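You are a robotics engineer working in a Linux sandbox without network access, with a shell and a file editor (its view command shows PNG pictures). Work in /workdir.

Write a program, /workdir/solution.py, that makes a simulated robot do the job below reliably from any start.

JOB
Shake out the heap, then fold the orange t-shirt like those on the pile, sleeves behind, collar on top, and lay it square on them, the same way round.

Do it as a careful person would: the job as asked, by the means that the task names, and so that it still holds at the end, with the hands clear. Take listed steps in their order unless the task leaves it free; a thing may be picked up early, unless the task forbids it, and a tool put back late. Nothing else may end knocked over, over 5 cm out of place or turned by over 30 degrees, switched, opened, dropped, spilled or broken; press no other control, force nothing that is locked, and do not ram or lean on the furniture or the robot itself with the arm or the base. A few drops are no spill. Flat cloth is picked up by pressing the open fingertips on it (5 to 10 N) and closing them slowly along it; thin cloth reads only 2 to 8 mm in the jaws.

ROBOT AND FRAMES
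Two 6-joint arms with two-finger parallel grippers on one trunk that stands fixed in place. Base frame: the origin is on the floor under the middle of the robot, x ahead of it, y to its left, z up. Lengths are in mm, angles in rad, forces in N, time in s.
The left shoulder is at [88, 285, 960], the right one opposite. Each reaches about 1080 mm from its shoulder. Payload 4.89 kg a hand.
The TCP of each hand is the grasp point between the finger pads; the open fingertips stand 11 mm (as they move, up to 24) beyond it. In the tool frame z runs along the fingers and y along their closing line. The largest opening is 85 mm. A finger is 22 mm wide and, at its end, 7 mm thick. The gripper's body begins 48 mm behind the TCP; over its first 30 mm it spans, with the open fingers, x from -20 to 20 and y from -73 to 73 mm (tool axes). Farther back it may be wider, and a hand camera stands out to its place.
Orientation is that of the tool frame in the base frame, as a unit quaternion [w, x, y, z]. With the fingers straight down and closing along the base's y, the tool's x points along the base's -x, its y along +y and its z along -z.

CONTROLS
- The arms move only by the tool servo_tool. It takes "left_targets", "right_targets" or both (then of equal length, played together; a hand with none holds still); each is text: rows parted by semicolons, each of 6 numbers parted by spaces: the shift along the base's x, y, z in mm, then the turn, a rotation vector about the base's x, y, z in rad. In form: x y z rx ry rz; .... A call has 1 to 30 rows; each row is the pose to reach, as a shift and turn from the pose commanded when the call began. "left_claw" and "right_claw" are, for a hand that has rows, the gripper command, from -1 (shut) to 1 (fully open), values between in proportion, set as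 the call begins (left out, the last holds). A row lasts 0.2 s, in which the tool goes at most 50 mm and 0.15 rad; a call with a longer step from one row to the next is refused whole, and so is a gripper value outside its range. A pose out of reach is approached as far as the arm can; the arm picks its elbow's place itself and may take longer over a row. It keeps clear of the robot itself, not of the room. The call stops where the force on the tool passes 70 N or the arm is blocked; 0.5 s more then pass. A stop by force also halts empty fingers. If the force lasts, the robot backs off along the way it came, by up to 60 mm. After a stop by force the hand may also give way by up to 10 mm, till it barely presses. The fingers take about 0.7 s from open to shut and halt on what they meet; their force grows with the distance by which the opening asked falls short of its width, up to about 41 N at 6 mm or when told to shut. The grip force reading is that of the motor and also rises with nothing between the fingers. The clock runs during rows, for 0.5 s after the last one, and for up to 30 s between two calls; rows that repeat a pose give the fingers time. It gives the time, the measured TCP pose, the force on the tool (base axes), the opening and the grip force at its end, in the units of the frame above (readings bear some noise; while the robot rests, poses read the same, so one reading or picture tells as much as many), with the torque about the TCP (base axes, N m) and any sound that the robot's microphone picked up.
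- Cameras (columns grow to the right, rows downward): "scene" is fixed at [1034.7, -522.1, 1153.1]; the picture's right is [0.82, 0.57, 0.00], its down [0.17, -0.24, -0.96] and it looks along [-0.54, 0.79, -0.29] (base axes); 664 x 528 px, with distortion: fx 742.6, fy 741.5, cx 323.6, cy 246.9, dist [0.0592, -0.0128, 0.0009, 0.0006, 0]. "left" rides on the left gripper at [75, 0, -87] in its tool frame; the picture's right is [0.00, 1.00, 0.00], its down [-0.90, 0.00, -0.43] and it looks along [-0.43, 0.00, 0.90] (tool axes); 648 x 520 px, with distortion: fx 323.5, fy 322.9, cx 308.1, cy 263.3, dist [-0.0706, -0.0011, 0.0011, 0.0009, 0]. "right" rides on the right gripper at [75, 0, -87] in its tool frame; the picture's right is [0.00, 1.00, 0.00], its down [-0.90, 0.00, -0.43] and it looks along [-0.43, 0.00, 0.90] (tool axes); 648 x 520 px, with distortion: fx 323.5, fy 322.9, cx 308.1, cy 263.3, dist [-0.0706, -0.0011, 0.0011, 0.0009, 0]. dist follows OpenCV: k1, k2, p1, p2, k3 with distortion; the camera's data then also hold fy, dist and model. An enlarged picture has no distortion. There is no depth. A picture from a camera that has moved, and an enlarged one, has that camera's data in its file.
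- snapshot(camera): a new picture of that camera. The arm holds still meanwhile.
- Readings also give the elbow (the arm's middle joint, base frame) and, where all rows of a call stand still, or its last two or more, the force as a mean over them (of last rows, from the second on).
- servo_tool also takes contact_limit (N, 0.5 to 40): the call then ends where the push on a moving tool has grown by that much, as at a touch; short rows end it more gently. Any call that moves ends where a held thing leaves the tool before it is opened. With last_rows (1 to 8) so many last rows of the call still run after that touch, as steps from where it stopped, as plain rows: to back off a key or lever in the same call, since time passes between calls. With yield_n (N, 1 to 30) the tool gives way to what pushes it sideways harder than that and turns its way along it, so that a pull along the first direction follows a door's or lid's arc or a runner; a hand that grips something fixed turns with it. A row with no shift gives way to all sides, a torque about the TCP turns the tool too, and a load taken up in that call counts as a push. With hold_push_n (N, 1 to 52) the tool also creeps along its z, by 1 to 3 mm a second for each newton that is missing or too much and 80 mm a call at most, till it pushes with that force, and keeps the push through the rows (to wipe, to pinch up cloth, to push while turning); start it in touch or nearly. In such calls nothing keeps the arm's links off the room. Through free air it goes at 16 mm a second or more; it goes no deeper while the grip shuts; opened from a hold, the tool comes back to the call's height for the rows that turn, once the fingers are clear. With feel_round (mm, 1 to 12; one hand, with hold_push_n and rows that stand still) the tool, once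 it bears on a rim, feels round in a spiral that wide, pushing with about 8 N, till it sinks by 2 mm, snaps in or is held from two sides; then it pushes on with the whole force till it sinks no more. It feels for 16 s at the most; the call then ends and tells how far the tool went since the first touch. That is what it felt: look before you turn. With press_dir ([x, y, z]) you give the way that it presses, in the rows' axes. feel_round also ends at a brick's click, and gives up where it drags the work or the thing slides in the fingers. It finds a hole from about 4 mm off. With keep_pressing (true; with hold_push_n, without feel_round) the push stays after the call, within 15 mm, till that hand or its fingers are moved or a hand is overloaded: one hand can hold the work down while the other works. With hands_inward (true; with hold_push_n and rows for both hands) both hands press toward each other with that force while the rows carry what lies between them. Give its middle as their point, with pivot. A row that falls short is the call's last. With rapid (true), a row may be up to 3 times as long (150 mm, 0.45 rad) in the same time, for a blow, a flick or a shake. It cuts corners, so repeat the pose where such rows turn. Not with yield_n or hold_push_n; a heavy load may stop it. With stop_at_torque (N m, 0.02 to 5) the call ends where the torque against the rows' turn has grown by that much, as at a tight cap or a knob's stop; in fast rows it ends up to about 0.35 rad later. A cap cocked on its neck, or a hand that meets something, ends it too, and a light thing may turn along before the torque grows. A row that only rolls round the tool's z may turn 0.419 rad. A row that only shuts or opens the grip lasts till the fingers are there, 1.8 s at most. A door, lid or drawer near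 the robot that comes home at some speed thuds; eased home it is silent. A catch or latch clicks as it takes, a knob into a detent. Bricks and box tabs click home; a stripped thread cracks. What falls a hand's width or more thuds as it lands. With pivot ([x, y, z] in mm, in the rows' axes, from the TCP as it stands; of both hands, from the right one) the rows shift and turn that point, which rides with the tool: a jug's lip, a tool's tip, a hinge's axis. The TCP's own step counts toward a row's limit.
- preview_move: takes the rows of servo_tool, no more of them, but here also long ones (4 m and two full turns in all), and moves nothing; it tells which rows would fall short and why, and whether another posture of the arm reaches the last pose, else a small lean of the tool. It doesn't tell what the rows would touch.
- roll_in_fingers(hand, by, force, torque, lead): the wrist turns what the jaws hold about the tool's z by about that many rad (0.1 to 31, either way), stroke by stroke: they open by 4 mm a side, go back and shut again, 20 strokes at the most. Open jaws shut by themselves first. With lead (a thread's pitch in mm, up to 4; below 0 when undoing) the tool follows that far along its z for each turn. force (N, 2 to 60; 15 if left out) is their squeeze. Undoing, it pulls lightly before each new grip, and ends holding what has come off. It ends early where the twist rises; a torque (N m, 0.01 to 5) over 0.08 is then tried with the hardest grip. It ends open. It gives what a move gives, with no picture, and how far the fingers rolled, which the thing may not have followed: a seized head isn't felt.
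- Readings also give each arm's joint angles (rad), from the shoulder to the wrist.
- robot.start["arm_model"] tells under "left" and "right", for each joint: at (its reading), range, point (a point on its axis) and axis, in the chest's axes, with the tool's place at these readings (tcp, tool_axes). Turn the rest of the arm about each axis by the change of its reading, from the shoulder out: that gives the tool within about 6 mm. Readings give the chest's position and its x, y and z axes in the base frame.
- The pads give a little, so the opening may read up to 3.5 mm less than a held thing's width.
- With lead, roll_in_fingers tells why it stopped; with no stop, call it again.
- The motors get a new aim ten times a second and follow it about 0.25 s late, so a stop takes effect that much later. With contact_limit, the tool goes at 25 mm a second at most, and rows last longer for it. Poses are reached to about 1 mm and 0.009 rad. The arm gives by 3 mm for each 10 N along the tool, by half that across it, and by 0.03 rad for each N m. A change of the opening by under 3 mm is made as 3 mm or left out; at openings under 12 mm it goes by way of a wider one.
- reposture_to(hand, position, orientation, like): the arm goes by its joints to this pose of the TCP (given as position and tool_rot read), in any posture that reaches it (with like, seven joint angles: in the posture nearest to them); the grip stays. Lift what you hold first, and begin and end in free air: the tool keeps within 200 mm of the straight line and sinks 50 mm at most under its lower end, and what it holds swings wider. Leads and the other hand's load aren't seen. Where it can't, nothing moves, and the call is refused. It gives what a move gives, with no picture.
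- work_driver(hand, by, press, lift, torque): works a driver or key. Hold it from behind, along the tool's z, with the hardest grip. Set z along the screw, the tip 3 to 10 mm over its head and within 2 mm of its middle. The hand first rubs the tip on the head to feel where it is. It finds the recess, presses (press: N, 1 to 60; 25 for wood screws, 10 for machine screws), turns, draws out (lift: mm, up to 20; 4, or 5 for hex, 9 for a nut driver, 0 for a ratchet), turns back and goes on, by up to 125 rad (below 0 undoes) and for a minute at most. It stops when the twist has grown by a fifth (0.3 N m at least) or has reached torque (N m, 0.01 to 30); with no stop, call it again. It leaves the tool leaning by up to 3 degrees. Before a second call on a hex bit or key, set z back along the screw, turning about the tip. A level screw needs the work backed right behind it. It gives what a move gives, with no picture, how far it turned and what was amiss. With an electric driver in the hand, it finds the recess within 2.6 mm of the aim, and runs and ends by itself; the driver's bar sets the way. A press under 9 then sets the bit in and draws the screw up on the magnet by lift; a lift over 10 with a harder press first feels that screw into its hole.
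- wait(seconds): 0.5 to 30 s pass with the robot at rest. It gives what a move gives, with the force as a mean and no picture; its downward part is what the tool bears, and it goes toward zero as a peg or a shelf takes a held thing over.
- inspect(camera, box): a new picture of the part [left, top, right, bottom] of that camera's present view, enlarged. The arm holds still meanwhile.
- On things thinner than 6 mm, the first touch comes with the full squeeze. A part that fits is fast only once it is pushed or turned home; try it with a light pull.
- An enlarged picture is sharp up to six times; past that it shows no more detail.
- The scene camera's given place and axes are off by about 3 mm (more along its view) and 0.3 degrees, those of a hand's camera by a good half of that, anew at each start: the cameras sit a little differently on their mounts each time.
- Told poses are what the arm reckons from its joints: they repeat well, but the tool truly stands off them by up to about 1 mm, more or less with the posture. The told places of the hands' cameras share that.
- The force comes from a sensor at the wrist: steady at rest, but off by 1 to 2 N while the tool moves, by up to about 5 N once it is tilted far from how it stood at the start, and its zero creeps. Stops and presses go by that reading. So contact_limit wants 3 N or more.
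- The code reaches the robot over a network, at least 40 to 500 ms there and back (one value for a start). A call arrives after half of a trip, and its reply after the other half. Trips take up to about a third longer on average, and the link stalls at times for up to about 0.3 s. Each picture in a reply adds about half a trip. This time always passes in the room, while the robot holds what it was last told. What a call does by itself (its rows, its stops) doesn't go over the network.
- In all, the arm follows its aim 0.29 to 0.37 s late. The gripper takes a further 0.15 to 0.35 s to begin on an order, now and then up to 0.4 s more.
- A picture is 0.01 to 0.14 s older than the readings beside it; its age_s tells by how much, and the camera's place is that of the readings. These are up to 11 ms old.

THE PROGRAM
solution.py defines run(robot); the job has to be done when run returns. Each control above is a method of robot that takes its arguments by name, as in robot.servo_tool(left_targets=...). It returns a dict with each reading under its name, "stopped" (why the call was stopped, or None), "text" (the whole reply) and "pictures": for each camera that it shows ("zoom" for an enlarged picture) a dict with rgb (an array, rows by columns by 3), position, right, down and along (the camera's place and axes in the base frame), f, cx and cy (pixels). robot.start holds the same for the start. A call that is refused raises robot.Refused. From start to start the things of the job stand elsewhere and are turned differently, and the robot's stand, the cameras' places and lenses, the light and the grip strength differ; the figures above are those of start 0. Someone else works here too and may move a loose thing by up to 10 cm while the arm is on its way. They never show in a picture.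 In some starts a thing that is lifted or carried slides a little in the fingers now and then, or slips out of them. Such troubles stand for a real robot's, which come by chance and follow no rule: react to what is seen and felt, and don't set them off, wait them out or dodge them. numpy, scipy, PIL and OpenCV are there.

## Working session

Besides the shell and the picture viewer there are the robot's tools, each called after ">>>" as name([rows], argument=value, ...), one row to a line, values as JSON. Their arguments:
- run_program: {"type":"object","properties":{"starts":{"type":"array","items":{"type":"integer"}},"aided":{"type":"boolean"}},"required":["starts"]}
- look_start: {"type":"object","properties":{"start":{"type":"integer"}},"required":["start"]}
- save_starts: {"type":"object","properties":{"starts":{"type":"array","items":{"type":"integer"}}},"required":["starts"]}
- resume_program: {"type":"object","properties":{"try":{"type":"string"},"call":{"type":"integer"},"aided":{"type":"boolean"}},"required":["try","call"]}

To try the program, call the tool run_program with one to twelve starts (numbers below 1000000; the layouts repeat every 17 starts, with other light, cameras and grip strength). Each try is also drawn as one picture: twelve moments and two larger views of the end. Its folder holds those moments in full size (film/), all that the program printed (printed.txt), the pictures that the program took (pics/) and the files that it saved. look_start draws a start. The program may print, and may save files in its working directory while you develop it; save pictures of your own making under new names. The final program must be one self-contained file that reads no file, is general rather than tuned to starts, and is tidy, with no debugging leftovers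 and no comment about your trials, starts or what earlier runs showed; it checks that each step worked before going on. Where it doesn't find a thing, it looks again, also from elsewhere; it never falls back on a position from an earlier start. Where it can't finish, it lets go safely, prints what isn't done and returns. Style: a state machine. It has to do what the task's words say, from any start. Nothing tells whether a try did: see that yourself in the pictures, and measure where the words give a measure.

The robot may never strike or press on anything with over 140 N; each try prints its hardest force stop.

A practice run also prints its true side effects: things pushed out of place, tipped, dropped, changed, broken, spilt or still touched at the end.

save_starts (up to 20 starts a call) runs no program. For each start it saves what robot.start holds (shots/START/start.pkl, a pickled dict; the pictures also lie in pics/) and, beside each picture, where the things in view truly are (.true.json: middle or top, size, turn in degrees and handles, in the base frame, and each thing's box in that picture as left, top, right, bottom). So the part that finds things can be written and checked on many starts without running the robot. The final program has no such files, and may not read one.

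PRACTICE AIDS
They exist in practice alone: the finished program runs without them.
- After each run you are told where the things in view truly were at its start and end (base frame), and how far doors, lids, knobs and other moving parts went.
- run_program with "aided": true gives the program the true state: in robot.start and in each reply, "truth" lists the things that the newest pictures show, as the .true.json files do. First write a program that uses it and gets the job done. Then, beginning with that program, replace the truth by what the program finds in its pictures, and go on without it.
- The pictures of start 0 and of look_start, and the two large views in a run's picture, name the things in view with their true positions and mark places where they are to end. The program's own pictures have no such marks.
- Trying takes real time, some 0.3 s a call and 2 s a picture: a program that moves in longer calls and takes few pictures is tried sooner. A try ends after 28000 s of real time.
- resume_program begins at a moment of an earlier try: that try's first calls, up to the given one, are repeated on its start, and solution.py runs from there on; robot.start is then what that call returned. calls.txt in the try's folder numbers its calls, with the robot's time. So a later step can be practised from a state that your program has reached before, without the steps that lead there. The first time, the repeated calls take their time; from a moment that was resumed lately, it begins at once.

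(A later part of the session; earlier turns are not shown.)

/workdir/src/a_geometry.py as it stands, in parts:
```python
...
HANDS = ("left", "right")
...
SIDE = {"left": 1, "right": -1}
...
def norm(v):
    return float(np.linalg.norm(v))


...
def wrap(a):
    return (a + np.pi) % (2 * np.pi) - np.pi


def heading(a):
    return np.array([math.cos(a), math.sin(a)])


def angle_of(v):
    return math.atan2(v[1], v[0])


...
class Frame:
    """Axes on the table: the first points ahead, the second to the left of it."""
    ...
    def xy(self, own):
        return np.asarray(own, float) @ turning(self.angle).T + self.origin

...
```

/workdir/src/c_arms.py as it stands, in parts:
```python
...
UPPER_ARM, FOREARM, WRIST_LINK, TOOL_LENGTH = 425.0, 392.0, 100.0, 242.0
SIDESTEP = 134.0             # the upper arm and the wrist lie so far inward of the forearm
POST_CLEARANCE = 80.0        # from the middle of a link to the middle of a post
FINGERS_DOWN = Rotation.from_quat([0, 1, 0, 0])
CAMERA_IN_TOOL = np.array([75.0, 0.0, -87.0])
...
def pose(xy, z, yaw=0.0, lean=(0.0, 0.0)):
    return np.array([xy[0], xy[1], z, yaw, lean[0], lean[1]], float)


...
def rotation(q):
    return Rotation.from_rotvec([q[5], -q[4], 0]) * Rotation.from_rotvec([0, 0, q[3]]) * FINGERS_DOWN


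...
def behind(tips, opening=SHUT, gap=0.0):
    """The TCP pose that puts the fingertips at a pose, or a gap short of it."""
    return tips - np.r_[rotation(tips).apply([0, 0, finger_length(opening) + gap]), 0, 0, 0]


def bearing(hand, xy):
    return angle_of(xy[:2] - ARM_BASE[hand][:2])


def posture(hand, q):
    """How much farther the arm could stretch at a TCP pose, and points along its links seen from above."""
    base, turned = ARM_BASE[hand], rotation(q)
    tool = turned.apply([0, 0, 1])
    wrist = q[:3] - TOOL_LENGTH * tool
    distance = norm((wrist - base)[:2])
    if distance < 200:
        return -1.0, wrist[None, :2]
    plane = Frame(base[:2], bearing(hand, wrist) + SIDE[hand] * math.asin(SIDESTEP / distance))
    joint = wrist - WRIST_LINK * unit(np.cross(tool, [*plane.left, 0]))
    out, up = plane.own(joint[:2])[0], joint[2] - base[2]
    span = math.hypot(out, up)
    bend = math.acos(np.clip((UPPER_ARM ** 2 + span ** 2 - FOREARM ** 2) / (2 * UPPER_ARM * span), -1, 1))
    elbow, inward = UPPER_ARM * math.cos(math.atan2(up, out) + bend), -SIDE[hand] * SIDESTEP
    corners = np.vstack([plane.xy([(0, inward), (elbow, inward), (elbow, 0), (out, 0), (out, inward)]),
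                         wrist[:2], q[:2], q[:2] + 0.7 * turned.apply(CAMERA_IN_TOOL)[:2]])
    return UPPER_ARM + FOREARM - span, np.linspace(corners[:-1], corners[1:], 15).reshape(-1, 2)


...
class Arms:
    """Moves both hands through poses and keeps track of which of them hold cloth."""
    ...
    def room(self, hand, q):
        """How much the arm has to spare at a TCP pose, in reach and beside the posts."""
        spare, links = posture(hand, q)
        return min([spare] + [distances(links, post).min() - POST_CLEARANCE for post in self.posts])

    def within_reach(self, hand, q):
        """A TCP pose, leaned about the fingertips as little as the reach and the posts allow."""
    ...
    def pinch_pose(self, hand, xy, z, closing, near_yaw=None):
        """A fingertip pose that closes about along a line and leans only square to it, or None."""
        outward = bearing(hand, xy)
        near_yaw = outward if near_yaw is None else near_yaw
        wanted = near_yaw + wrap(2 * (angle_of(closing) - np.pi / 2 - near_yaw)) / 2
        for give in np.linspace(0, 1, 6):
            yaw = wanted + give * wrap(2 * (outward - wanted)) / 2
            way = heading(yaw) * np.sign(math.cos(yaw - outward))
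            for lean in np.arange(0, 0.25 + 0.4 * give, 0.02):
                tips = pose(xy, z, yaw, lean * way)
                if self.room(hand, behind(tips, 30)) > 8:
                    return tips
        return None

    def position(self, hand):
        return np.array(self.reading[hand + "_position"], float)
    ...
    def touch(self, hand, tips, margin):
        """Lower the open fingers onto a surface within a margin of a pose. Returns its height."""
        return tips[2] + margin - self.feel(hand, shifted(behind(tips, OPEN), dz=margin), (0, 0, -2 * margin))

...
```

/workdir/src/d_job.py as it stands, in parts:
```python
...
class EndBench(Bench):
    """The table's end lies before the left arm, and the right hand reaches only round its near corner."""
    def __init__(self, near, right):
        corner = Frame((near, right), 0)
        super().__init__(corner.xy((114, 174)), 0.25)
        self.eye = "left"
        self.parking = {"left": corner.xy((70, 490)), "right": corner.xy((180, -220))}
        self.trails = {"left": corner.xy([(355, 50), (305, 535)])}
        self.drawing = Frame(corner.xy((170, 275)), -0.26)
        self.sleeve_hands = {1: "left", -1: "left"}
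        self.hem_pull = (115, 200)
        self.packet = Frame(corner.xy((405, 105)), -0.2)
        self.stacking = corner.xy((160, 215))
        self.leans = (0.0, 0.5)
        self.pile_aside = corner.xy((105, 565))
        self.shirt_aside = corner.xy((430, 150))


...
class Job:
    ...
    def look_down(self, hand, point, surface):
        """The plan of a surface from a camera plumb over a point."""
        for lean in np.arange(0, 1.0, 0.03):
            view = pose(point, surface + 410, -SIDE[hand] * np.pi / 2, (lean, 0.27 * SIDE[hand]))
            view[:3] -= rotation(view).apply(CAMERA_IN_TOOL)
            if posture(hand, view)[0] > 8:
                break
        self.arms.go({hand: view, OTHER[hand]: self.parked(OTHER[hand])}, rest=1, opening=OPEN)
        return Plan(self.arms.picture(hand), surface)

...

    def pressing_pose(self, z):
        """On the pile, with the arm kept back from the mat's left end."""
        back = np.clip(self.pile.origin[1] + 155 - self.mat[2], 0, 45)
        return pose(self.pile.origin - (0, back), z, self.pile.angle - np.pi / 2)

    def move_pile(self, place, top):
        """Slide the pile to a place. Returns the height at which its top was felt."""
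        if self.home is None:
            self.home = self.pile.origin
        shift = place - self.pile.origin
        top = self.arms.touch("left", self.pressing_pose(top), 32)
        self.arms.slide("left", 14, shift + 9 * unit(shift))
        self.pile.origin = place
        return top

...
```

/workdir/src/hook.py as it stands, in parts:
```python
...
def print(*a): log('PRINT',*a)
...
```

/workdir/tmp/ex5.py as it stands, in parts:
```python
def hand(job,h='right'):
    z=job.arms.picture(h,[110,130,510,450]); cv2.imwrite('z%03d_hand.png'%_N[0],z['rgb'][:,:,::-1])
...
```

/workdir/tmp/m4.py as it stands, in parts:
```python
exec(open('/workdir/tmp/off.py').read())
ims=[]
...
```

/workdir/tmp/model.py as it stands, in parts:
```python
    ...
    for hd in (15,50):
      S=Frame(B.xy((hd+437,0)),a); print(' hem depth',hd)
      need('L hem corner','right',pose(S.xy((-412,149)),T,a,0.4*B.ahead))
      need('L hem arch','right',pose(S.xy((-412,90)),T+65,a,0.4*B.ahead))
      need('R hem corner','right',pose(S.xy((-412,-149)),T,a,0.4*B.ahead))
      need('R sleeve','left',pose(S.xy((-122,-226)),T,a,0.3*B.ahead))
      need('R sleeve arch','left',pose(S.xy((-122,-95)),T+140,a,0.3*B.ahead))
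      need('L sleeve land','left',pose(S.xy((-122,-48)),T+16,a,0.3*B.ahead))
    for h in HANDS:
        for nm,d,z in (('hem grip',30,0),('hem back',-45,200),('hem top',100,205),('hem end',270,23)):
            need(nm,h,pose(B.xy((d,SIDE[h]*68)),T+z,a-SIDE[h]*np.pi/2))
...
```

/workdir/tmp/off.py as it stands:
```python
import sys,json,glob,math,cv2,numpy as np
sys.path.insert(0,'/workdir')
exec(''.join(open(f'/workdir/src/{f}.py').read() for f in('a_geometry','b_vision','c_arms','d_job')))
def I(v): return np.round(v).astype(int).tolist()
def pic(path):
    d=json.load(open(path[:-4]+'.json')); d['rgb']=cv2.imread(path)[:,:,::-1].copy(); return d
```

```bash
cd /workdir; python3 - <<'EOF'
def load(p):
    global s,P; P=p; s=open(p).read()
def sub(old,new,count=1):
    global s
    assert old in s, old
    s=s.replace(old,new,count); open(P,'w').write(s)
load('/workdir/src/c_arms.py')
sub('''SIDESTEP = 134.0             # the upper arm and the wrist lie so far inward of the forearm
POST_CLEARANCE = 80.0        # from the middle of a link to the middle of a post
''','''WRIST_INWARD, ELBOW_INWARD = 134.0, 185.0    # from the forearm, to the wrist and to the elbow's cap
POST_CLEARANCE = 85.0                        # from the middle of a link to the middle of a post
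''')
sub('math.asin(SIDESTEP / distance)','math.asin(WRIST_INWARD / distance)')
sub('''    elbow, inward = UPPER_ARM * math.cos(math.atan2(up, out) + bend), -SIDE[hand] * SIDESTEP
    corners = np.vstack([plane.xy([(0, inward), (elbow, inward), (elbow, 0), (out, 0), (out, inward)]),
                         wrist[:2], q[:2], q[:2] + 0.7 * turned.apply(CAMERA_IN_TOOL)[:2]])
''','''    elbow = UPPER_ARM * math.cos(math.atan2(up, out) + bend)
    arm = np.array([(0, ELBOW_INWARD), (elbow, ELBOW_INWARD), (elbow, 0), (out, 0), (out - 20, WRIST_INWARD)])
    corners = np.vstack([plane.xy(arm * (1, -SIDE[hand])), wrist[:2], q[:2],
                         q[:2] + 0.7 * turned.apply(CAMERA_IN_TOOL)[:2]])
''')
sub('''        outward = bearing(hand, xy)
        near_yaw = outward if near_yaw is None else near_yaw
        wanted = near_yaw + wrap(2 * (angle_of(closing) - np.pi / 2 - near_yaw)) / 2
        for give in np.linspace(0, 1, 6):
            yaw = wanted + give * wrap(2 * (outward - wanted)) / 2
            way = heading(yaw) * np.sign(math.cos(yaw - outward))
            for lean in np.arange(0, 0.25 + 0.4 * give, 0.02):
                tips = pose(xy, z, yaw, lean * way)
                if self.room(hand, behind(tips, 30)) > 8:
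                    return tips
        return None
''','''        outward = bearing(hand, xy)
        near_yaw = outward if near_yaw is None else near_yaw
        wanted = near_yaw + wrap(2 * (angle_of(closing) - np.pi / 2 - near_yaw)) / 2
        for give in np.linspace(0, 1, 6):
            for best in [outward] + [outward - 1.2 * SIDE[hand]] * bool(self.posts):
                yaw = wanted + give * wrap(2 * (best - wanted)) / 2
                way = heading(yaw) * np.sign(math.cos(yaw - best))
                for lean in np.arange(0, 0.25 + 0.4 * give, 0.02):
                    tips = pose(xy, z, yaw, lean * way)
                    if self.room(hand, behind(tips, 30)) > 8:
                        return tips
        return None
''')
load('/workdir/src/d_job.py')
sub('''        for lean in np.arange(0, 1.0, 0.03):
            view = pose(point, surface + 410, -SIDE[hand] * np.pi / 2, (lean, 0.27 * SIDE[hand]))
            view[:3] -= rotation(view).apply(CAMERA_IN_TOOL)
            if posture(hand, view)[0] > 8:
                break
''','''        for side in (SIDE[hand], -SIDE[hand]):
            for lean in np.arange(0, 1.0, 0.03):
                view = pose(point, surface + 410, -side * np.pi / 2, (lean, 0.27 * side))
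                view[:3] -= rotation(view).apply(CAMERA_IN_TOOL)
                if posture(hand, view)[0] > 8:
                    break
            if not self.arms.posts or self.arms.room(hand, view) > 4:
                break
''')
sub('''    def pressing_pose(self, z):
        """On the pile, with the arm kept back from the mat's left end."""
        back = np.clip(self.pile.origin[1] + 155 - self.mat[2], 0, 45)
''','''    def pressing_pose(self, z, shift=(0, 0)):
        """On the pile, with the arm kept back from the mat's left end before and after a shift."""
        back = np.clip(self.pile.origin[1] + max(shift[1], 0) + 155 - self.mat[2], 0, 45)
''')
sub('self.arms.touch("left", self.pressing_pose(top), 32)','self.arms.touch("left", self.pressing_pose(top, shift), 32)')
sub('self.stacking = corner.xy((160, 215))','self.stacking = corner.xy((175, 215))')
sub('self.packet = Frame(corner.xy((405, 105)), -0.2)','self.packet = Frame(corner.xy((415, 112)), -0.25)')
EOF
cat > tmp/m6.py <<'EOF'
exec(open('/workdir/tmp/off.py').read())
class R: start={}
A=Arms(R); A.posts=[np.array([281.,151])]; B=EndBench(336,96); T=730; a=B.angle
def need(name,hand,tips):
    q=behind(tips)
    try: w=A.within_reach(hand,q); r=np.round(w[4:],2).tolist() if norm(w[4:]-q[4:])>0.01 else ''
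    except Trouble: r='NO'
    print(f'{name:14s} {hand[0]} {I(tips[:3])} {np.round(tips[4:],2).tolist()} reach {posture(hand,q)[0]:.0f} room {A.room(hand,q):.0f}',r)
def span(name,mid,z,a,lean=(0,0),half=72):
    F=Frame(mid,a)
    for h,l in zip(HANDS,lean): need(name,h,pose(F.xy((0,SIDE[h]*half)),z,a-SIDE[h]*np.pi/2,l*F.ahead))
for hd,ac in ((15,0),(35,-25),(35,25)):
      S=Frame(B.xy((hd+437,ac)),a); print(' hem depth',hd,ac)
      need('L hem corner','right',pose(S.xy((-412,149)),T,a,0.4*B.ahead))
      need('R hem corner','right',pose(S.xy((-412,-149)),T,a,0.4*B.ahead))
      need('R sleeve','left',pose(S.xy((-122,-226)),T,a,0.3*B.ahead))
      need('R sleeve arch','left',pose(S.xy((-122,-95)),T+140,a,0.3*B.ahead))
      need('L sleeve land','left',pose(S.xy((-122,-48)),T+16,a,0.3*B.ahead))
for nm,d,z in (('hem grip',30,0),('hem back',-20,200),('hem end',270,23)): span(nm,B.xy((d,0)),T+z,a,half=68)
need('view','left',pose(B.xy((50,20)),T+446,a,0.13*B.ahead)); need('view','right',pose(B.xy((50,-120)),T+446,a,0.13*B.ahead))
s,e=B.trails['left']
for sh,h in ((0.06,410),(0.3,290),(0.54,170)): need('trail','left',pose(s+sh*(e-s),T+h-24,-0.25))
P=B.packet; need('turn','right',pose(P.origin,T+22,0)); span('pinch',P.xy((94,0)),T+4,P.angle); span('rise',P.xy((30,0)),T+150,P.angle); span('hang',P.xy((-65,0)),T+290,P.angle)
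for ang in (90,100):
    P=Frame(B.stacking,math.radians(ang)); span('beyond',P.xy((145,0)),T+290,P.angle,(0,0.5)); span('end',P.xy((-78,0)),T+59,P.angle,(0,0.5)); span('swept',P.xy((-118,0)),T+130,P.angle,(0,0.5))
for pt in ((830,273),(620,300),B.packet.origin,B.stacking,(552,276)):
    for side in (1,-1):
        v=pose(pt,745+410,-side*np.pi/2,(0,0.27*side)); v[:3]-=rotation(v).apply(CAMERA_IN_TOOL); print('look',I(pt),side,round(A.room('left',v)),end='; ')
    print()
for y in (420,360,300,240,180,120):
    print(y,[ (lambda t:'--' if t is None else '%.2f'%norm(t[4:]))(A.pinch_pose('left',np.array([x,y]),T,np.array([0,1.]))) for x in range(400,1001,60)])
EOF
python3 tmp/m6.py
```

```text
 hem depth 15 0
L hem corner   r [452, 424, 730] [0.39, 0.1] reach 54 room -7 [0.33, 0.16]
R hem corner   r [526, 136, 730] [0.39, 0.1] reach 281 room 44 
R sleeve       l [826, 133, 730] [0.29, 0.07] reach 171 room -60 [0.3, -0.71]
R sleeve arch  l [793, 260, 870] [0.29, 0.07] reach 229 room -17 [0.33, -0.16]
L sleeve land  l [782, 305, 746] [0.29, 0.07] reach 267 room -1 [0.3, 0.02]
 hem depth 35 -25
L hem corner   r [477, 405, 730] [0.39, 0.1] reach 63 room 16 
R hem corner   r [551, 116, 730] [0.39, 0.1] reach 281 room 71 
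R sleeve       l [851, 113, 730] [0.29, 0.07] reach 139 room -66 [0.29, -0.83]
R sleeve arch  l [819, 240, 870] [0.29, 0.07] reach 199 room -23 [0.33, -0.24]
L sleeve land  l [807, 286, 746] [0.29, 0.07] reach 237 room -7 [0.32, -0.06]
 hem depth 35 25
L hem corner   r [465, 453, 730] [0.39, 0.1] reach 22 room -9 [0.33, 0.16]
R hem corner   r [539, 165, 730] [0.39, 0.1] reach 249 room 34 
R sleeve       l [839, 162, 730] [0.29, 0.07] reach 170 room -50 [0.32, -0.57]
R sleeve arch  l [806, 289, 870] [0.29, 0.07] reach 223 room -7 [0.31, -0.04]
L sleeve land  l [795, 334, 746] [0.29, 0.07] reach 259 room 9 
hem grip       l [462, 343, 730] [0.0, 0.0] reach 528 room 34 
hem grip       r [496, 212, 730] [0.0, 0.0] reach 160 room 48 
hem back       l [414, 331, 930] [0.0, 0.0] reach 481 room 80 
hem back       r [447, 199, 930] [0.0, 0.0] reach 156 room 9 
hem end        l [695, 403, 753] [0.0, 0.0] reach 293 room 35 
hem end        r [728, 271, 753] [0.0, 0.0] reach -37 room -37 [0.11, 0.11]
view           l [493, 302, 1176] [0.13, 0.03] reach 263 room 67 
view           r [528, 166, 1176] [0.13, 0.03] reach 47 room 47 
trail          l [688, 175, 1116] [0.0, 0.0] reach 116 room 18 
trail          l [676, 292, 996] [0.0, 0.0] reach 220 room 34 
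trail          l [664, 408, 876] [0.0, 0.0] reach 295 room 38 
turn           r [751, 208, 752] [0.0, 0.0] reach -9 room -9 [0.04, 0.04]
pinch          l [860, 255, 734] [0.0, -0.0] reach 110 room -10 [0.03, -0.18]
pinch          r [824, 115, 734] [0.0, -0.0] reach -7 room -7 [0.05, 0.03]
rise           l [798, 270, 880] [0.0, -0.0] reach 150 room -5 [0.02, -0.14]
rise           r [762, 131, 880] [0.0, -0.0] reach 13 room 13 
hang           l [706, 294, 1020] [0.0, -0.0] reach 183 room 20 
hang           r [670, 154, 1020] [0.0, -0.0] reach 20 room 20 
beyond         l [439, 456, 1020] [0.0, 0.0] reach 403 room 89 
beyond         r [583, 456, 1020] [0.0, 0.5] reach -33 room -33 [0.08, 0.64]
end            l [439, 233, 789] [0.0, 0.0] reach 502 room 21 
end            r [583, 233, 789] [0.0, 0.5] reach 182 room 150 
swept          l [439, 193, 860] [0.0, 0.0] reach 456 room -4 [-0.01, -0.06]
swept          r [583, 193, 860] [0.0, 0.5] reach 203 room 166 
beyond         l [415, 441, 1020] [-0.0, 0.0] reach 419 room 89 
beyond         r [557, 466, 1020] [-0.09, 0.49] reach -40 room -40 [0.0, 0.65]
end            l [454, 222, 789] [-0.0, 0.0] reach 483 room 20 
end            r [595, 247, 789] [-0.09, 0.49] reach 148 room 146 
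swept          l [461, 182, 860] [-0.0, 0.0] reach 433 room 2 [-0.0, -0.02]
swept          r [602, 207, 860] [-0.09, 0.49] reach 162 room 162 
look [830, 273] 1 -39; look [830, 273] -1 26; 
look [620, 300] 1 76; look [620, 300] -1 72; 
look [751, 208] 1 -56; look [751, 208] -1 11; 
look [511, 311] 1 47; look [511, 311] -1 104; 
look [552, 276] 1 75; look [552, 276] -1 117; 
420 ['0.00', '0.00', '0.00', '0.00', '0.00', '0.00', '0.00', '0.00', '0.00', '0.00', '0.10']
360 ['0.00', '0.00', '0.00', '0.00', '0.00', '0.00', '0.00', '0.00', '0.00', '0.00', '0.10']
300 ['0.00', '0.00', '0.00', '0.32', '0.12', '0.16', '0.20', '0.22', '0.22', '0.30', '0.30']
240 ['0.00', '0.00', '0.32', '0.32', '0.34', '0.36', '0.38', '0.40', '0.40', '0.42', '0.44']
180 ['0.26', '0.04', '0.56', '0.56', '0.56', '0.56', '0.56', '0.54', '0.56', '0.56', '--']
120 ['0.32', '0.10', '--', '--', '--', '--', '--', '--', '--', '--', '--']
```

```bash
cd /workdir; cat > tmp/m7.py <<'EOF'
exec(open('/workdir/tmp/off.py').read())
ELBOW_INWARD=180
class R: start={}
A=Arms(R); A.posts=[np.array([281.,151])]; T=730
def need(hand,tips):
    try: return '%5.2f,%5.2f'%tuple(A.within_reach(hand,behind(tips))[4:])
    except Trouble: return '     NO    '
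print('                 Lhem        Rhem        Rsleeve     spreadend   hemback     hemend')
for ang in (0.25,0.35,0.45):
  for org in ((430,270),(450,270),(450,295),(470,270),(470,295),(480,320)):
    B=Frame(org,ang); S=Frame(B.xy((18+437,0)),ang)
    print(ang,org,need('right',pose(S.xy((-412,149)),T,ang,0.4*B.ahead)),need('right',pose(S.xy((-412,-149)),T,ang,0.4*B.ahead)),need('left',pose(S.xy((-122,-226)),T,ang,0.3*B.ahead)),
      need('right',pose(B.xy((372,-170)),T+14,ang+.8)),need('right',pose(B.xy((-20,-68)),T+200,ang+1.57)),need('right',pose(B.xy((270,-68)),T+23,ang+1.57)),I(S.xy((-110,240))),I(S.xy((-437,157))))
EOF
python3 tmp/m7.py
```

```text
                 Lhem        Rhem        Rsleeve     spreadend   hemback     hemend
0.25 (430, 270)  0.30, 0.18  0.39, 0.10  0.29,-0.63  0.22, 0.17 -0.04, 0.05  0.08, 0.09 [705, 588] [409, 427]
0.25 (450, 270)  0.35, 0.14  0.39, 0.10  0.30,-0.63  0.27, 0.21  0.00, 0.00  0.11, 0.11 [725, 588] [429, 427]
0.25 (450, 295)  0.32, 0.17  0.39, 0.10  0.31,-0.53  0.33, 0.26 -0.00, 0.02  0.16, 0.18 [725, 613] [429, 452]
0.25 (470, 270)  0.39, 0.10  0.39, 0.10  0.30,-0.63  0.33, 0.25  0.00, 0.00  0.16, 0.16 [745, 588] [449, 427]
0.25 (470, 295)  0.36, 0.13  0.39, 0.10  0.32,-0.53  0.39, 0.31  0.00, 0.00  0.21, 0.22 [745, 613] [449, 452]
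0.25 (480, 320)  0.37, 0.18  0.39, 0.10  0.33,-0.40  0.50, 0.40  0.00, 0.00  0.27, 0.29 [755, 638] [459, 477]
0.35 (430, 270)  0.26, 0.25  0.38, 0.14  0.31,-0.46  0.32, 0.27 -0.00, 0.04  0.12, 0.13 [672, 614] [393, 424]
0.35 (450, 270)  0.32, 0.19  0.38, 0.14  0.31,-0.46  0.37, 0.31  0.00, 0.00  0.16, 0.18 [692, 614] [413, 424]
0.35 (450, 295)  0.28, 0.24  0.38, 0.14  0.32,-0.36  0.44, 0.38  0.00, 0.00  0.21, 0.24 [692, 639] [413, 449]
0.35 (470, 270)  0.37, 0.16  0.38, 0.14  0.32,-0.46  0.45, 0.36  0.00, 0.00  0.21, 0.22 [712, 614] [433, 424]
0.35 (470, 295)  0.33, 0.18  0.38, 0.14  0.32,-0.36  0.54, 0.45  0.00, 0.00  0.26, 0.28 [712, 639] [433, 449]
0.35 (480, 320)  0.32, 0.19  0.38, 0.14  0.33,-0.25      NO      0.00, 0.00  0.34, 0.37 [722, 664] [443, 474]
0.45 (430, 270)  0.24, 0.28  0.36, 0.17  0.31,-0.29  0.42, 0.37  0.00, 0.00  0.17, 0.20 [636, 636] [378, 419]
0.45 (450, 270)  0.29, 0.24  0.36, 0.17  0.32,-0.31  0.50, 0.43  0.00, 0.00  0.21, 0.24 [656, 636] [398, 419]
0.45 (450, 295)  0.24, 0.28  0.36, 0.17  0.32,-0.21  0.61, 0.55  0.00, 0.00  0.26, 0.30 [656, 661] [398, 444]
0.45 (470, 270)  0.35, 0.21  0.36, 0.17  0.32,-0.31  0.61, 0.52  0.00, 0.00  0.26, 0.28 [676, 636] [418, 419]
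0.45 (470, 295)  0.30, 0.23  0.36, 0.17  0.32,-0.21      NO      0.00, 0.00  0.30, 0.34 [676, 661] [418, 444]
0.45 (480, 320)  0.29, 0.24  0.36, 0.17  0.31,-0.11      NO      0.00, 0.00  0.41, 0.47 [686, 686] [428, 469]
```

```bash
cd /workdir && wc -l src/*.py && cat src/a_geometry.py && cat src/c_arms.py
```

```text
  115 src/a_geometry.py
  247 src/b_vision.py
  236 src/c_arms.py
  687 src/d_job.py
  100 src/hook.py
 1385 total
"""Shake out a heaped t-shirt, fold it like those on the pile and lay it on them.

The shirt is shaken and drawn out by two opposite corners, then laid face down by its
sleeves. Both sides are folded onto its back and the hem over them. The pile is slid within
reach of both hands, the folded shirt is turned over onto it, and the stack is slid back.
Class Job holds the states; each one looks first, acts, and names the state that follows.

Lengths are in mm and angles in rad, in the robot's base frame.
"""
import math
from collections import Counter

import cv2
import numpy as np
from scipy.ndimage import gaussian_filter1d
from scipy.spatial import cKDTree
from scipy.spatial.transform import Rotation

HANDS = ("left", "right")
OTHER = {"left": "right", "right": "left"}
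SIDE = {"left": 1, "right": -1}


class Trouble(Exception):
    """A step did not work; the job goes on from what is seen and felt next."""


class Missed(Trouble):
    """A step failed before it changed anything, so it can simply be done again."""


class GiveUp(Exception):
    """The job cannot be finished."""


# ---------------------------------------------------------------- plane geometry

def norm(v):
    return float(np.linalg.norm(v))


def unit(v):
    return np.asarray(v, float) / max(norm(v), 1e-9)


def wrap(a):
    return (a + np.pi) % (2 * np.pi) - np.pi


def heading(a):
    return np.array([math.cos(a), math.sin(a)])


def angle_of(v):
    return math.atan2(v[1], v[0])


def perp(v):
    return np.array([-v[1], v[0]])


def turning(a):
    return np.column_stack([heading(a), perp(heading(a))])


def distances(points, point):
    return np.linalg.norm(points - point, axis=1)


def resample(polygon, step=5.0, smooth=1.2):
    """Evenly spaced points round a polygon, and their outward normals."""
    p = np.array(polygon, float)
    if cv2.contourArea(p.astype(np.float32), oriented=True) < 0:
        p = p[::-1]
    p = np.vstack([p, p[:1]])
    run = np.r_[0, np.cumsum(np.linalg.norm(np.diff(p, axis=0), axis=1))]
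    at = np.linspace(0, run[-1], int(run[-1] / step), endpoint=False)
    points = np.c_[np.interp(at, run, p[:, 0]), np.interp(at, run, p[:, 1])]
    along = gaussian_filter1d(points, smooth, axis=0, order=1, mode="wrap")
    along /= np.maximum(np.linalg.norm(along, axis=1, keepdims=True), 1e-9)
    return points, np.c_[along[:, 1], -along[:, 0]]


def centroid(polygon):
    m = cv2.moments(polygon.astype(np.float32))
    return np.array([m["m10"], m["m01"]]) / m["m00"]


def depth_in(polygon, point):
    """How far a point lies inside a polygon; negative outside."""
    return cv2.pointPolygonTest(polygon.astype(np.float32), (float(point[0]), float(point[1])), True)


def inside(polygon, point, depth):
    """The place nearest to a point that lies at least so deep in a polygon."""
    near = point + np.stack(np.meshgrid(*[np.arange(-24.0, 25.0, 2.0)] * 2), -1).reshape(-1, 2)
    return min(near, key=lambda p: norm(p - point) + 5 * max(depth - depth_in(polygon, p), 0))


class Frame:
    """Axes on the table: the first points ahead, the second to the left of it."""

    def __init__(self, origin, angle):
        self.origin = np.array(origin, float)
        self.angle = float(wrap(angle))
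        self.ahead = heading(angle)
        self.left = perp(self.ahead)

    def xy(self, own):
        return np.asarray(own, float) @ turning(self.angle).T + self.origin

    def own(self, xy):
        return (np.asarray(xy, float) - self.origin) @ turning(self.angle)


# ---------------------------------------------------------------- the arms

# A pose is [x, y, z, yaw, lean_x, lean_y]. With yaw and lean zero the fingers point down and
# close along y; lean is the way the fingertips swing out, its length the angle from the plumb.
ARM_BASE = {"left": np.array([60.0, 420.0, 960.0]), "right": np.array([60.0, -420.0, 960.0])}
UPPER_ARM, FOREARM, WRIST_LINK, TOOL_LENGTH = 425.0, 392.0, 100.0, 242.0
WRIST_INWARD, ELBOW_INWARD = 134.0, 185.0    # from the forearm, to the wrist and to the elbow's cap
POST_CLEARANCE = 85.0                        # from the middle of a link to the middle of a post
FINGERS_DOWN = Rotation.from_quat([0, 1, 0, 0])
CAMERA_IN_TOOL = np.array([75.0, 0.0, -87.0])
OPEN, SHUT = 85.0, 0.0


def pose(xy, z, yaw=0.0, lean=(0.0, 0.0)):
    return np.array([xy[0], xy[1], z, yaw, lean[0], lean[1]], float)


def shifted(q, xy=(0.0, 0.0), dz=0.0):
    return q + pose(xy, dz)


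def rotation(q):
    return Rotation.from_rotvec([q[5], -q[4], 0]) * Rotation.from_rotvec([0, 0, q[3]]) * FINGERS_DOWN


def finger_length(opening):
    """How far the fingertips stand beyond the TCP."""
    return math.sqrt(57 ** 2 - (opening / 2 - 6) ** 2) - 33


def behind(tips, opening=SHUT, gap=0.0):
    """The TCP pose that puts the fingertips at a pose, or a gap short of it."""
    return tips - np.r_[rotation(tips).apply([0, 0, finger_length(opening) + gap]), 0, 0, 0]


def bearing(hand, xy):
    return angle_of(xy[:2] - ARM_BASE[hand][:2])


def posture(hand, q):
    """How much farther the arm could stretch at a TCP pose, and points along its links seen from above."""
    base, turned = ARM_BASE[hand], rotation(q)
    tool = turned.apply([0, 0, 1])
    wrist = q[:3] - TOOL_LENGTH * tool
    distance = norm((wrist - base)[:2])
    if distance < 200:
        return -1.0, wrist[None, :2]
    plane = Frame(base[:2], bearing(hand, wrist) + SIDE[hand] * math.asin(WRIST_INWARD / distance))
    joint = wrist - WRIST_LINK * unit(np.cross(tool, [*plane.left, 0]))
    out, up = plane.own(joint[:2])[0], joint[2] - base[2]
    span = math.hypot(out, up)
    bend = math.acos(np.clip((UPPER_ARM ** 2 + span ** 2 - FOREARM ** 2) / (2 * UPPER_ARM * span), -1, 1))
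    elbow = UPPER_ARM * math.cos(math.atan2(up, out) + bend)
    arm = np.array([(0, ELBOW_INWARD), (elbow, ELBOW_INWARD), (elbow, 0), (out, 0), (out - 20, WRIST_INWARD)])
    corners = np.vstack([plane.xy(arm * (1, -SIDE[hand])), wrist[:2], q[:2],
                         q[:2] + 0.7 * turned.apply(CAMERA_IN_TOOL)[:2]])
    return UPPER_ARM + FOREARM - span, np.linspace(corners[:-1], corners[1:], 15).reshape(-1, 2)


def together(*stages):
    """Turn a series of {hand: pose} into {hand: series of poses}."""
    return {hand: [stage[hand] for stage in stages] for hand in stages[0]}


class Arms:
    """Moves both hands through poses and keeps track of which of them hold cloth."""

    def __init__(self, robot):
        self.robot = robot
        self.reading = robot.start
        self.holding = []
        self.posts = []

    def room(self, hand, q):
        """How much the arm has to spare at a TCP pose, in reach and beside the posts."""
        spare, links = posture(hand, q)
        return min([spare] + [distances(links, post).min() - POST_CLEARANCE for post in self.posts])

    def within_reach(self, hand, q):
        """A TCP pose, leaned about the fingertips as little as the reach and the posts allow."""
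        tips = behind(q, gap=-2 * finger_length(SHUT))
        ways = bearing(hand, q) + np.array([0, 0.6, -0.6, 1.2, -1.2, 1.8, -1.8] if self.posts else [0])
        for lean in np.arange(0, 1.6, 0.02):
            for way in ways:
                leaned = behind(tips + pose((0, 0), 0, 0, lean * heading(way)))
                if self.room(hand, leaned) > 4:
                    return leaned
        raise Trouble(f"a place is out of the {hand} hand's reach")

    def pinch_pose(self, hand, xy, z, closing, near_yaw=None):
        """A fingertip pose that closes about along a line and leans only square to it, or None."""
        outward = bearing(hand, xy)
        near_yaw = outward if near_yaw is None else near_yaw
        wanted = near_yaw + wrap(2 * (angle_of(closing) - np.pi / 2 - near_yaw)) / 2
        for give in np.linspace(0, 1, 6):
            for best in [outward] + [outward - 1.2 * SIDE[hand]] * bool(self.posts):
                yaw = wanted + give * wrap(2 * (best - wanted)) / 2
                way = heading(yaw) * np.sign(math.cos(yaw - best))
                for lean in np.arange(0, 0.25 + 0.4 * give, 0.02):
                    tips = pose(xy, z, yaw, lean * way)
                    if self.room(hand, behind(tips, 30)) > 8:
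                        return tips
        return None

    def position(self, hand):
        return np.array(self.reading[hand + "_position"], float)

    def orientation(self, hand):
        return Rotation.from_quat(np.roll(self.reading[hand + "_tool_rot"], -1))

    def at(self, hand):
        """The hand's pose; the joints tell which whole turn of the yaw it is in."""
        turned = self.orientation(hand)
        tool = turned.apply([0, 0, 1])
        lean = unit(tool[:2]) * math.acos(np.clip(-tool[2], -1, 1))
        yaw = angle_of((Rotation.from_rotvec([-lean[1], lean[0], 0]) * turned).apply([-1, 0, 0]))
        joints = self.reading[hand + "_joint angles"]
        rough = SIDE[hand] * (joints[6] - joints[0])
        return np.r_[self.position(hand), rough + wrap(yaw - rough), lean]

    def play(self, paths, opening=None, **options):
        """Send rows of poses. Returns whether a touch that was asked for ended them."""
        for first in range(0, max(map(len, paths.values())), 30):
            call = dict(options)
            for hand, path in paths.items():
                start, back = self.position(hand), self.orientation(hand).inv()
                rows = [np.r_[q[:3] - start, (rotation(q) * back).as_rotvec()] for q in path[first:first + 30]]
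                call[hand + "_targets"] = ";".join(" ".join(f"{v:.4f}" for v in row) for row in rows)
                if opening is not None and hand not in self.holding:
                    call[hand + "_claw"] = 2 * opening / OPEN - 1
            try:
                self.reading = self.robot.servo_tool(**call)
            except self.robot.Refused as refusal:
                raise Trouble(f"a move was refused: {refusal}") from refusal
            self.check_hold()
            stopped = self.reading["stopped"]
            if stopped and "contact_limit" in options and "blocked" not in stopped:
                return True
            if stopped and "left the tool" not in stopped:
                raise Trouble(stopped)
            if "hold_push_n" not in options:
                for hand, path in paths.items():
                    if norm(self.position(hand) - path[first:first + 30][-1][:3]) > 15:
                        raise Trouble(f"the {hand} hand fell short of its pose")
        return False

    def rows(self, goals, step):
        """Rows along straight lines through {hand: pose or list of poses}, the hands in step."""
        stops = {hand: [self.at(hand)] + [self.within_reach(hand, q) for q in np.atleast_2d(goal)]
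                 for hand, goal in goals.items()}
        paths = {hand: [] for hand in goals}
        for k in range(1, max(map(len, stops.values()))):
            legs = {hand: (q[min(k - 1, len(q) - 1)], q[min(k, len(q) - 1)]) for hand, q in stops.items()}
            count = max(max(norm((b - a)[:3]) / step, math.hypot(b[3] - a[3], norm((b - a)[4:])) / 0.12)
                        for a, b in legs.values())
            for hand, (a, b) in legs.items():
                paths[hand] += list(np.linspace(a, b, max(math.ceil(count), 1) + 1)[1:])
        return paths

    def go(self, goals, step=45.0, rest=0, **options):
        """Move through {hand: pose or list of poses}. Near posts every row is kept clear of them."""
        paths = self.rows(goals, step)
        if self.posts:
            paths = self.rows(paths, step + 2)
        return self.play({hand: path + path[-1:] * rest for hand, path in paths.items()}, **options)

    def stay(self, hands, rows, **options):
        self.play({hand: [self.at(hand)] * rows for hand in hands}, **options)

    def width(self, hand):
        return self.reading[hand + "_grip_width"]

    def gripping(self, hand):
        return 0.6 < self.width(hand) < 25

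    def check_hold(self):
        held, self.holding = self.holding, [hand for hand in self.holding if self.gripping(hand)]
        if held != self.holding:
            raise Trouble("the shirt slipped out of the fingers")

    def pinch(self, tips, opening, above=70):
        """Press the open fingertips on the cloth at {hand: pose} and close them along it."""
        self.go({hand: [shifted(behind(q, opening), dz=above), behind(q, opening, 8)] for hand, q in tips.items()},
                opening=opening)
        self.stay(tips, 3, hold_push_n=7)
        self.grip(list(tips), hold_push_n=7)

    def grip(self, hands, **options):
        self.stay(hands, 1, opening=SHUT, **options)
        if not all(self.gripping(hand) for hand in hands):
            self.let_go(hands)
            raise Missed("the fingers closed on nothing")
        self.holding += hands

    def let_go(self, hands, opening=40, sweep=(0.0, 0.0), rise=0.0):
        """Open the fingers, draw them off the cloth along sweep and rise, and lift them."""
        self.holding = [hand for hand in self.holding if hand not in hands]
        self.stay(hands, 1, opening=opening)
        way = [(np.multiply(sweep, share), dz) for share, dz in ((0.28, rise), (1, rise), (1, 70))]
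        self.go({hand: [shifted(self.at(hand), *move) for move in way] for hand in hands}, step=30)

    def shake(self, drop):
        here = {hand: self.at(hand) for hand in self.holding}
        self.play({hand: ([shifted(q, dz=-drop)] * 2 + [q] * 2) * 2 for hand, q in here.items()}, rapid=True)

    def feel(self, hand, start, way):
        """Move the open fingers from a pose along a way till they touch. Returns how far they went."""
        self.go({hand: [shifted(start, dz=50), start]}, opening=OPEN)
        if not self.go({hand: start + np.r_[way, 0, 0, 0]}, contact_limit=3):
            self.lift(hand)
            raise Missed("the fingers found nothing to touch")
        return float((self.position(hand) - start[:3]) @ unit(way))

    def touch(self, hand, tips, margin):
        """Lower the open fingers onto a surface within a margin of a pose. Returns its height."""
        return tips[2] + margin - self.feel(hand, shifted(behind(tips, OPEN), dz=margin), (0, 0, -2 * margin))

    def slide(self, hand, push, shift, turn=0.0):
        """Press on what the fingers touch and take it along by a shift and a turn."""
        pressing = {"hold_push_n": push, "press_dir": [0, 0, -1]}
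        for _ in range(4):
            self.stay([hand], 3, **pressing)
            if self.reading[hand + "_contact_force"][2] > 0.8 * push - 2:
                break
        self.go({hand: self.at(hand) + pose(shift, 0, turn)}, step=20, **pressing)
        self.lift(hand)

    def lift(self, hand):
        self.go({hand: shifted(self.at(hand), dz=70)})

    def picture(self, hand, box=None):
        if box is None:
            return self.robot.snapshot(camera=hand)["pictures"][hand]
        return self.robot.inspect(camera=hand, box=box)["pictures"]["zoom"]
```

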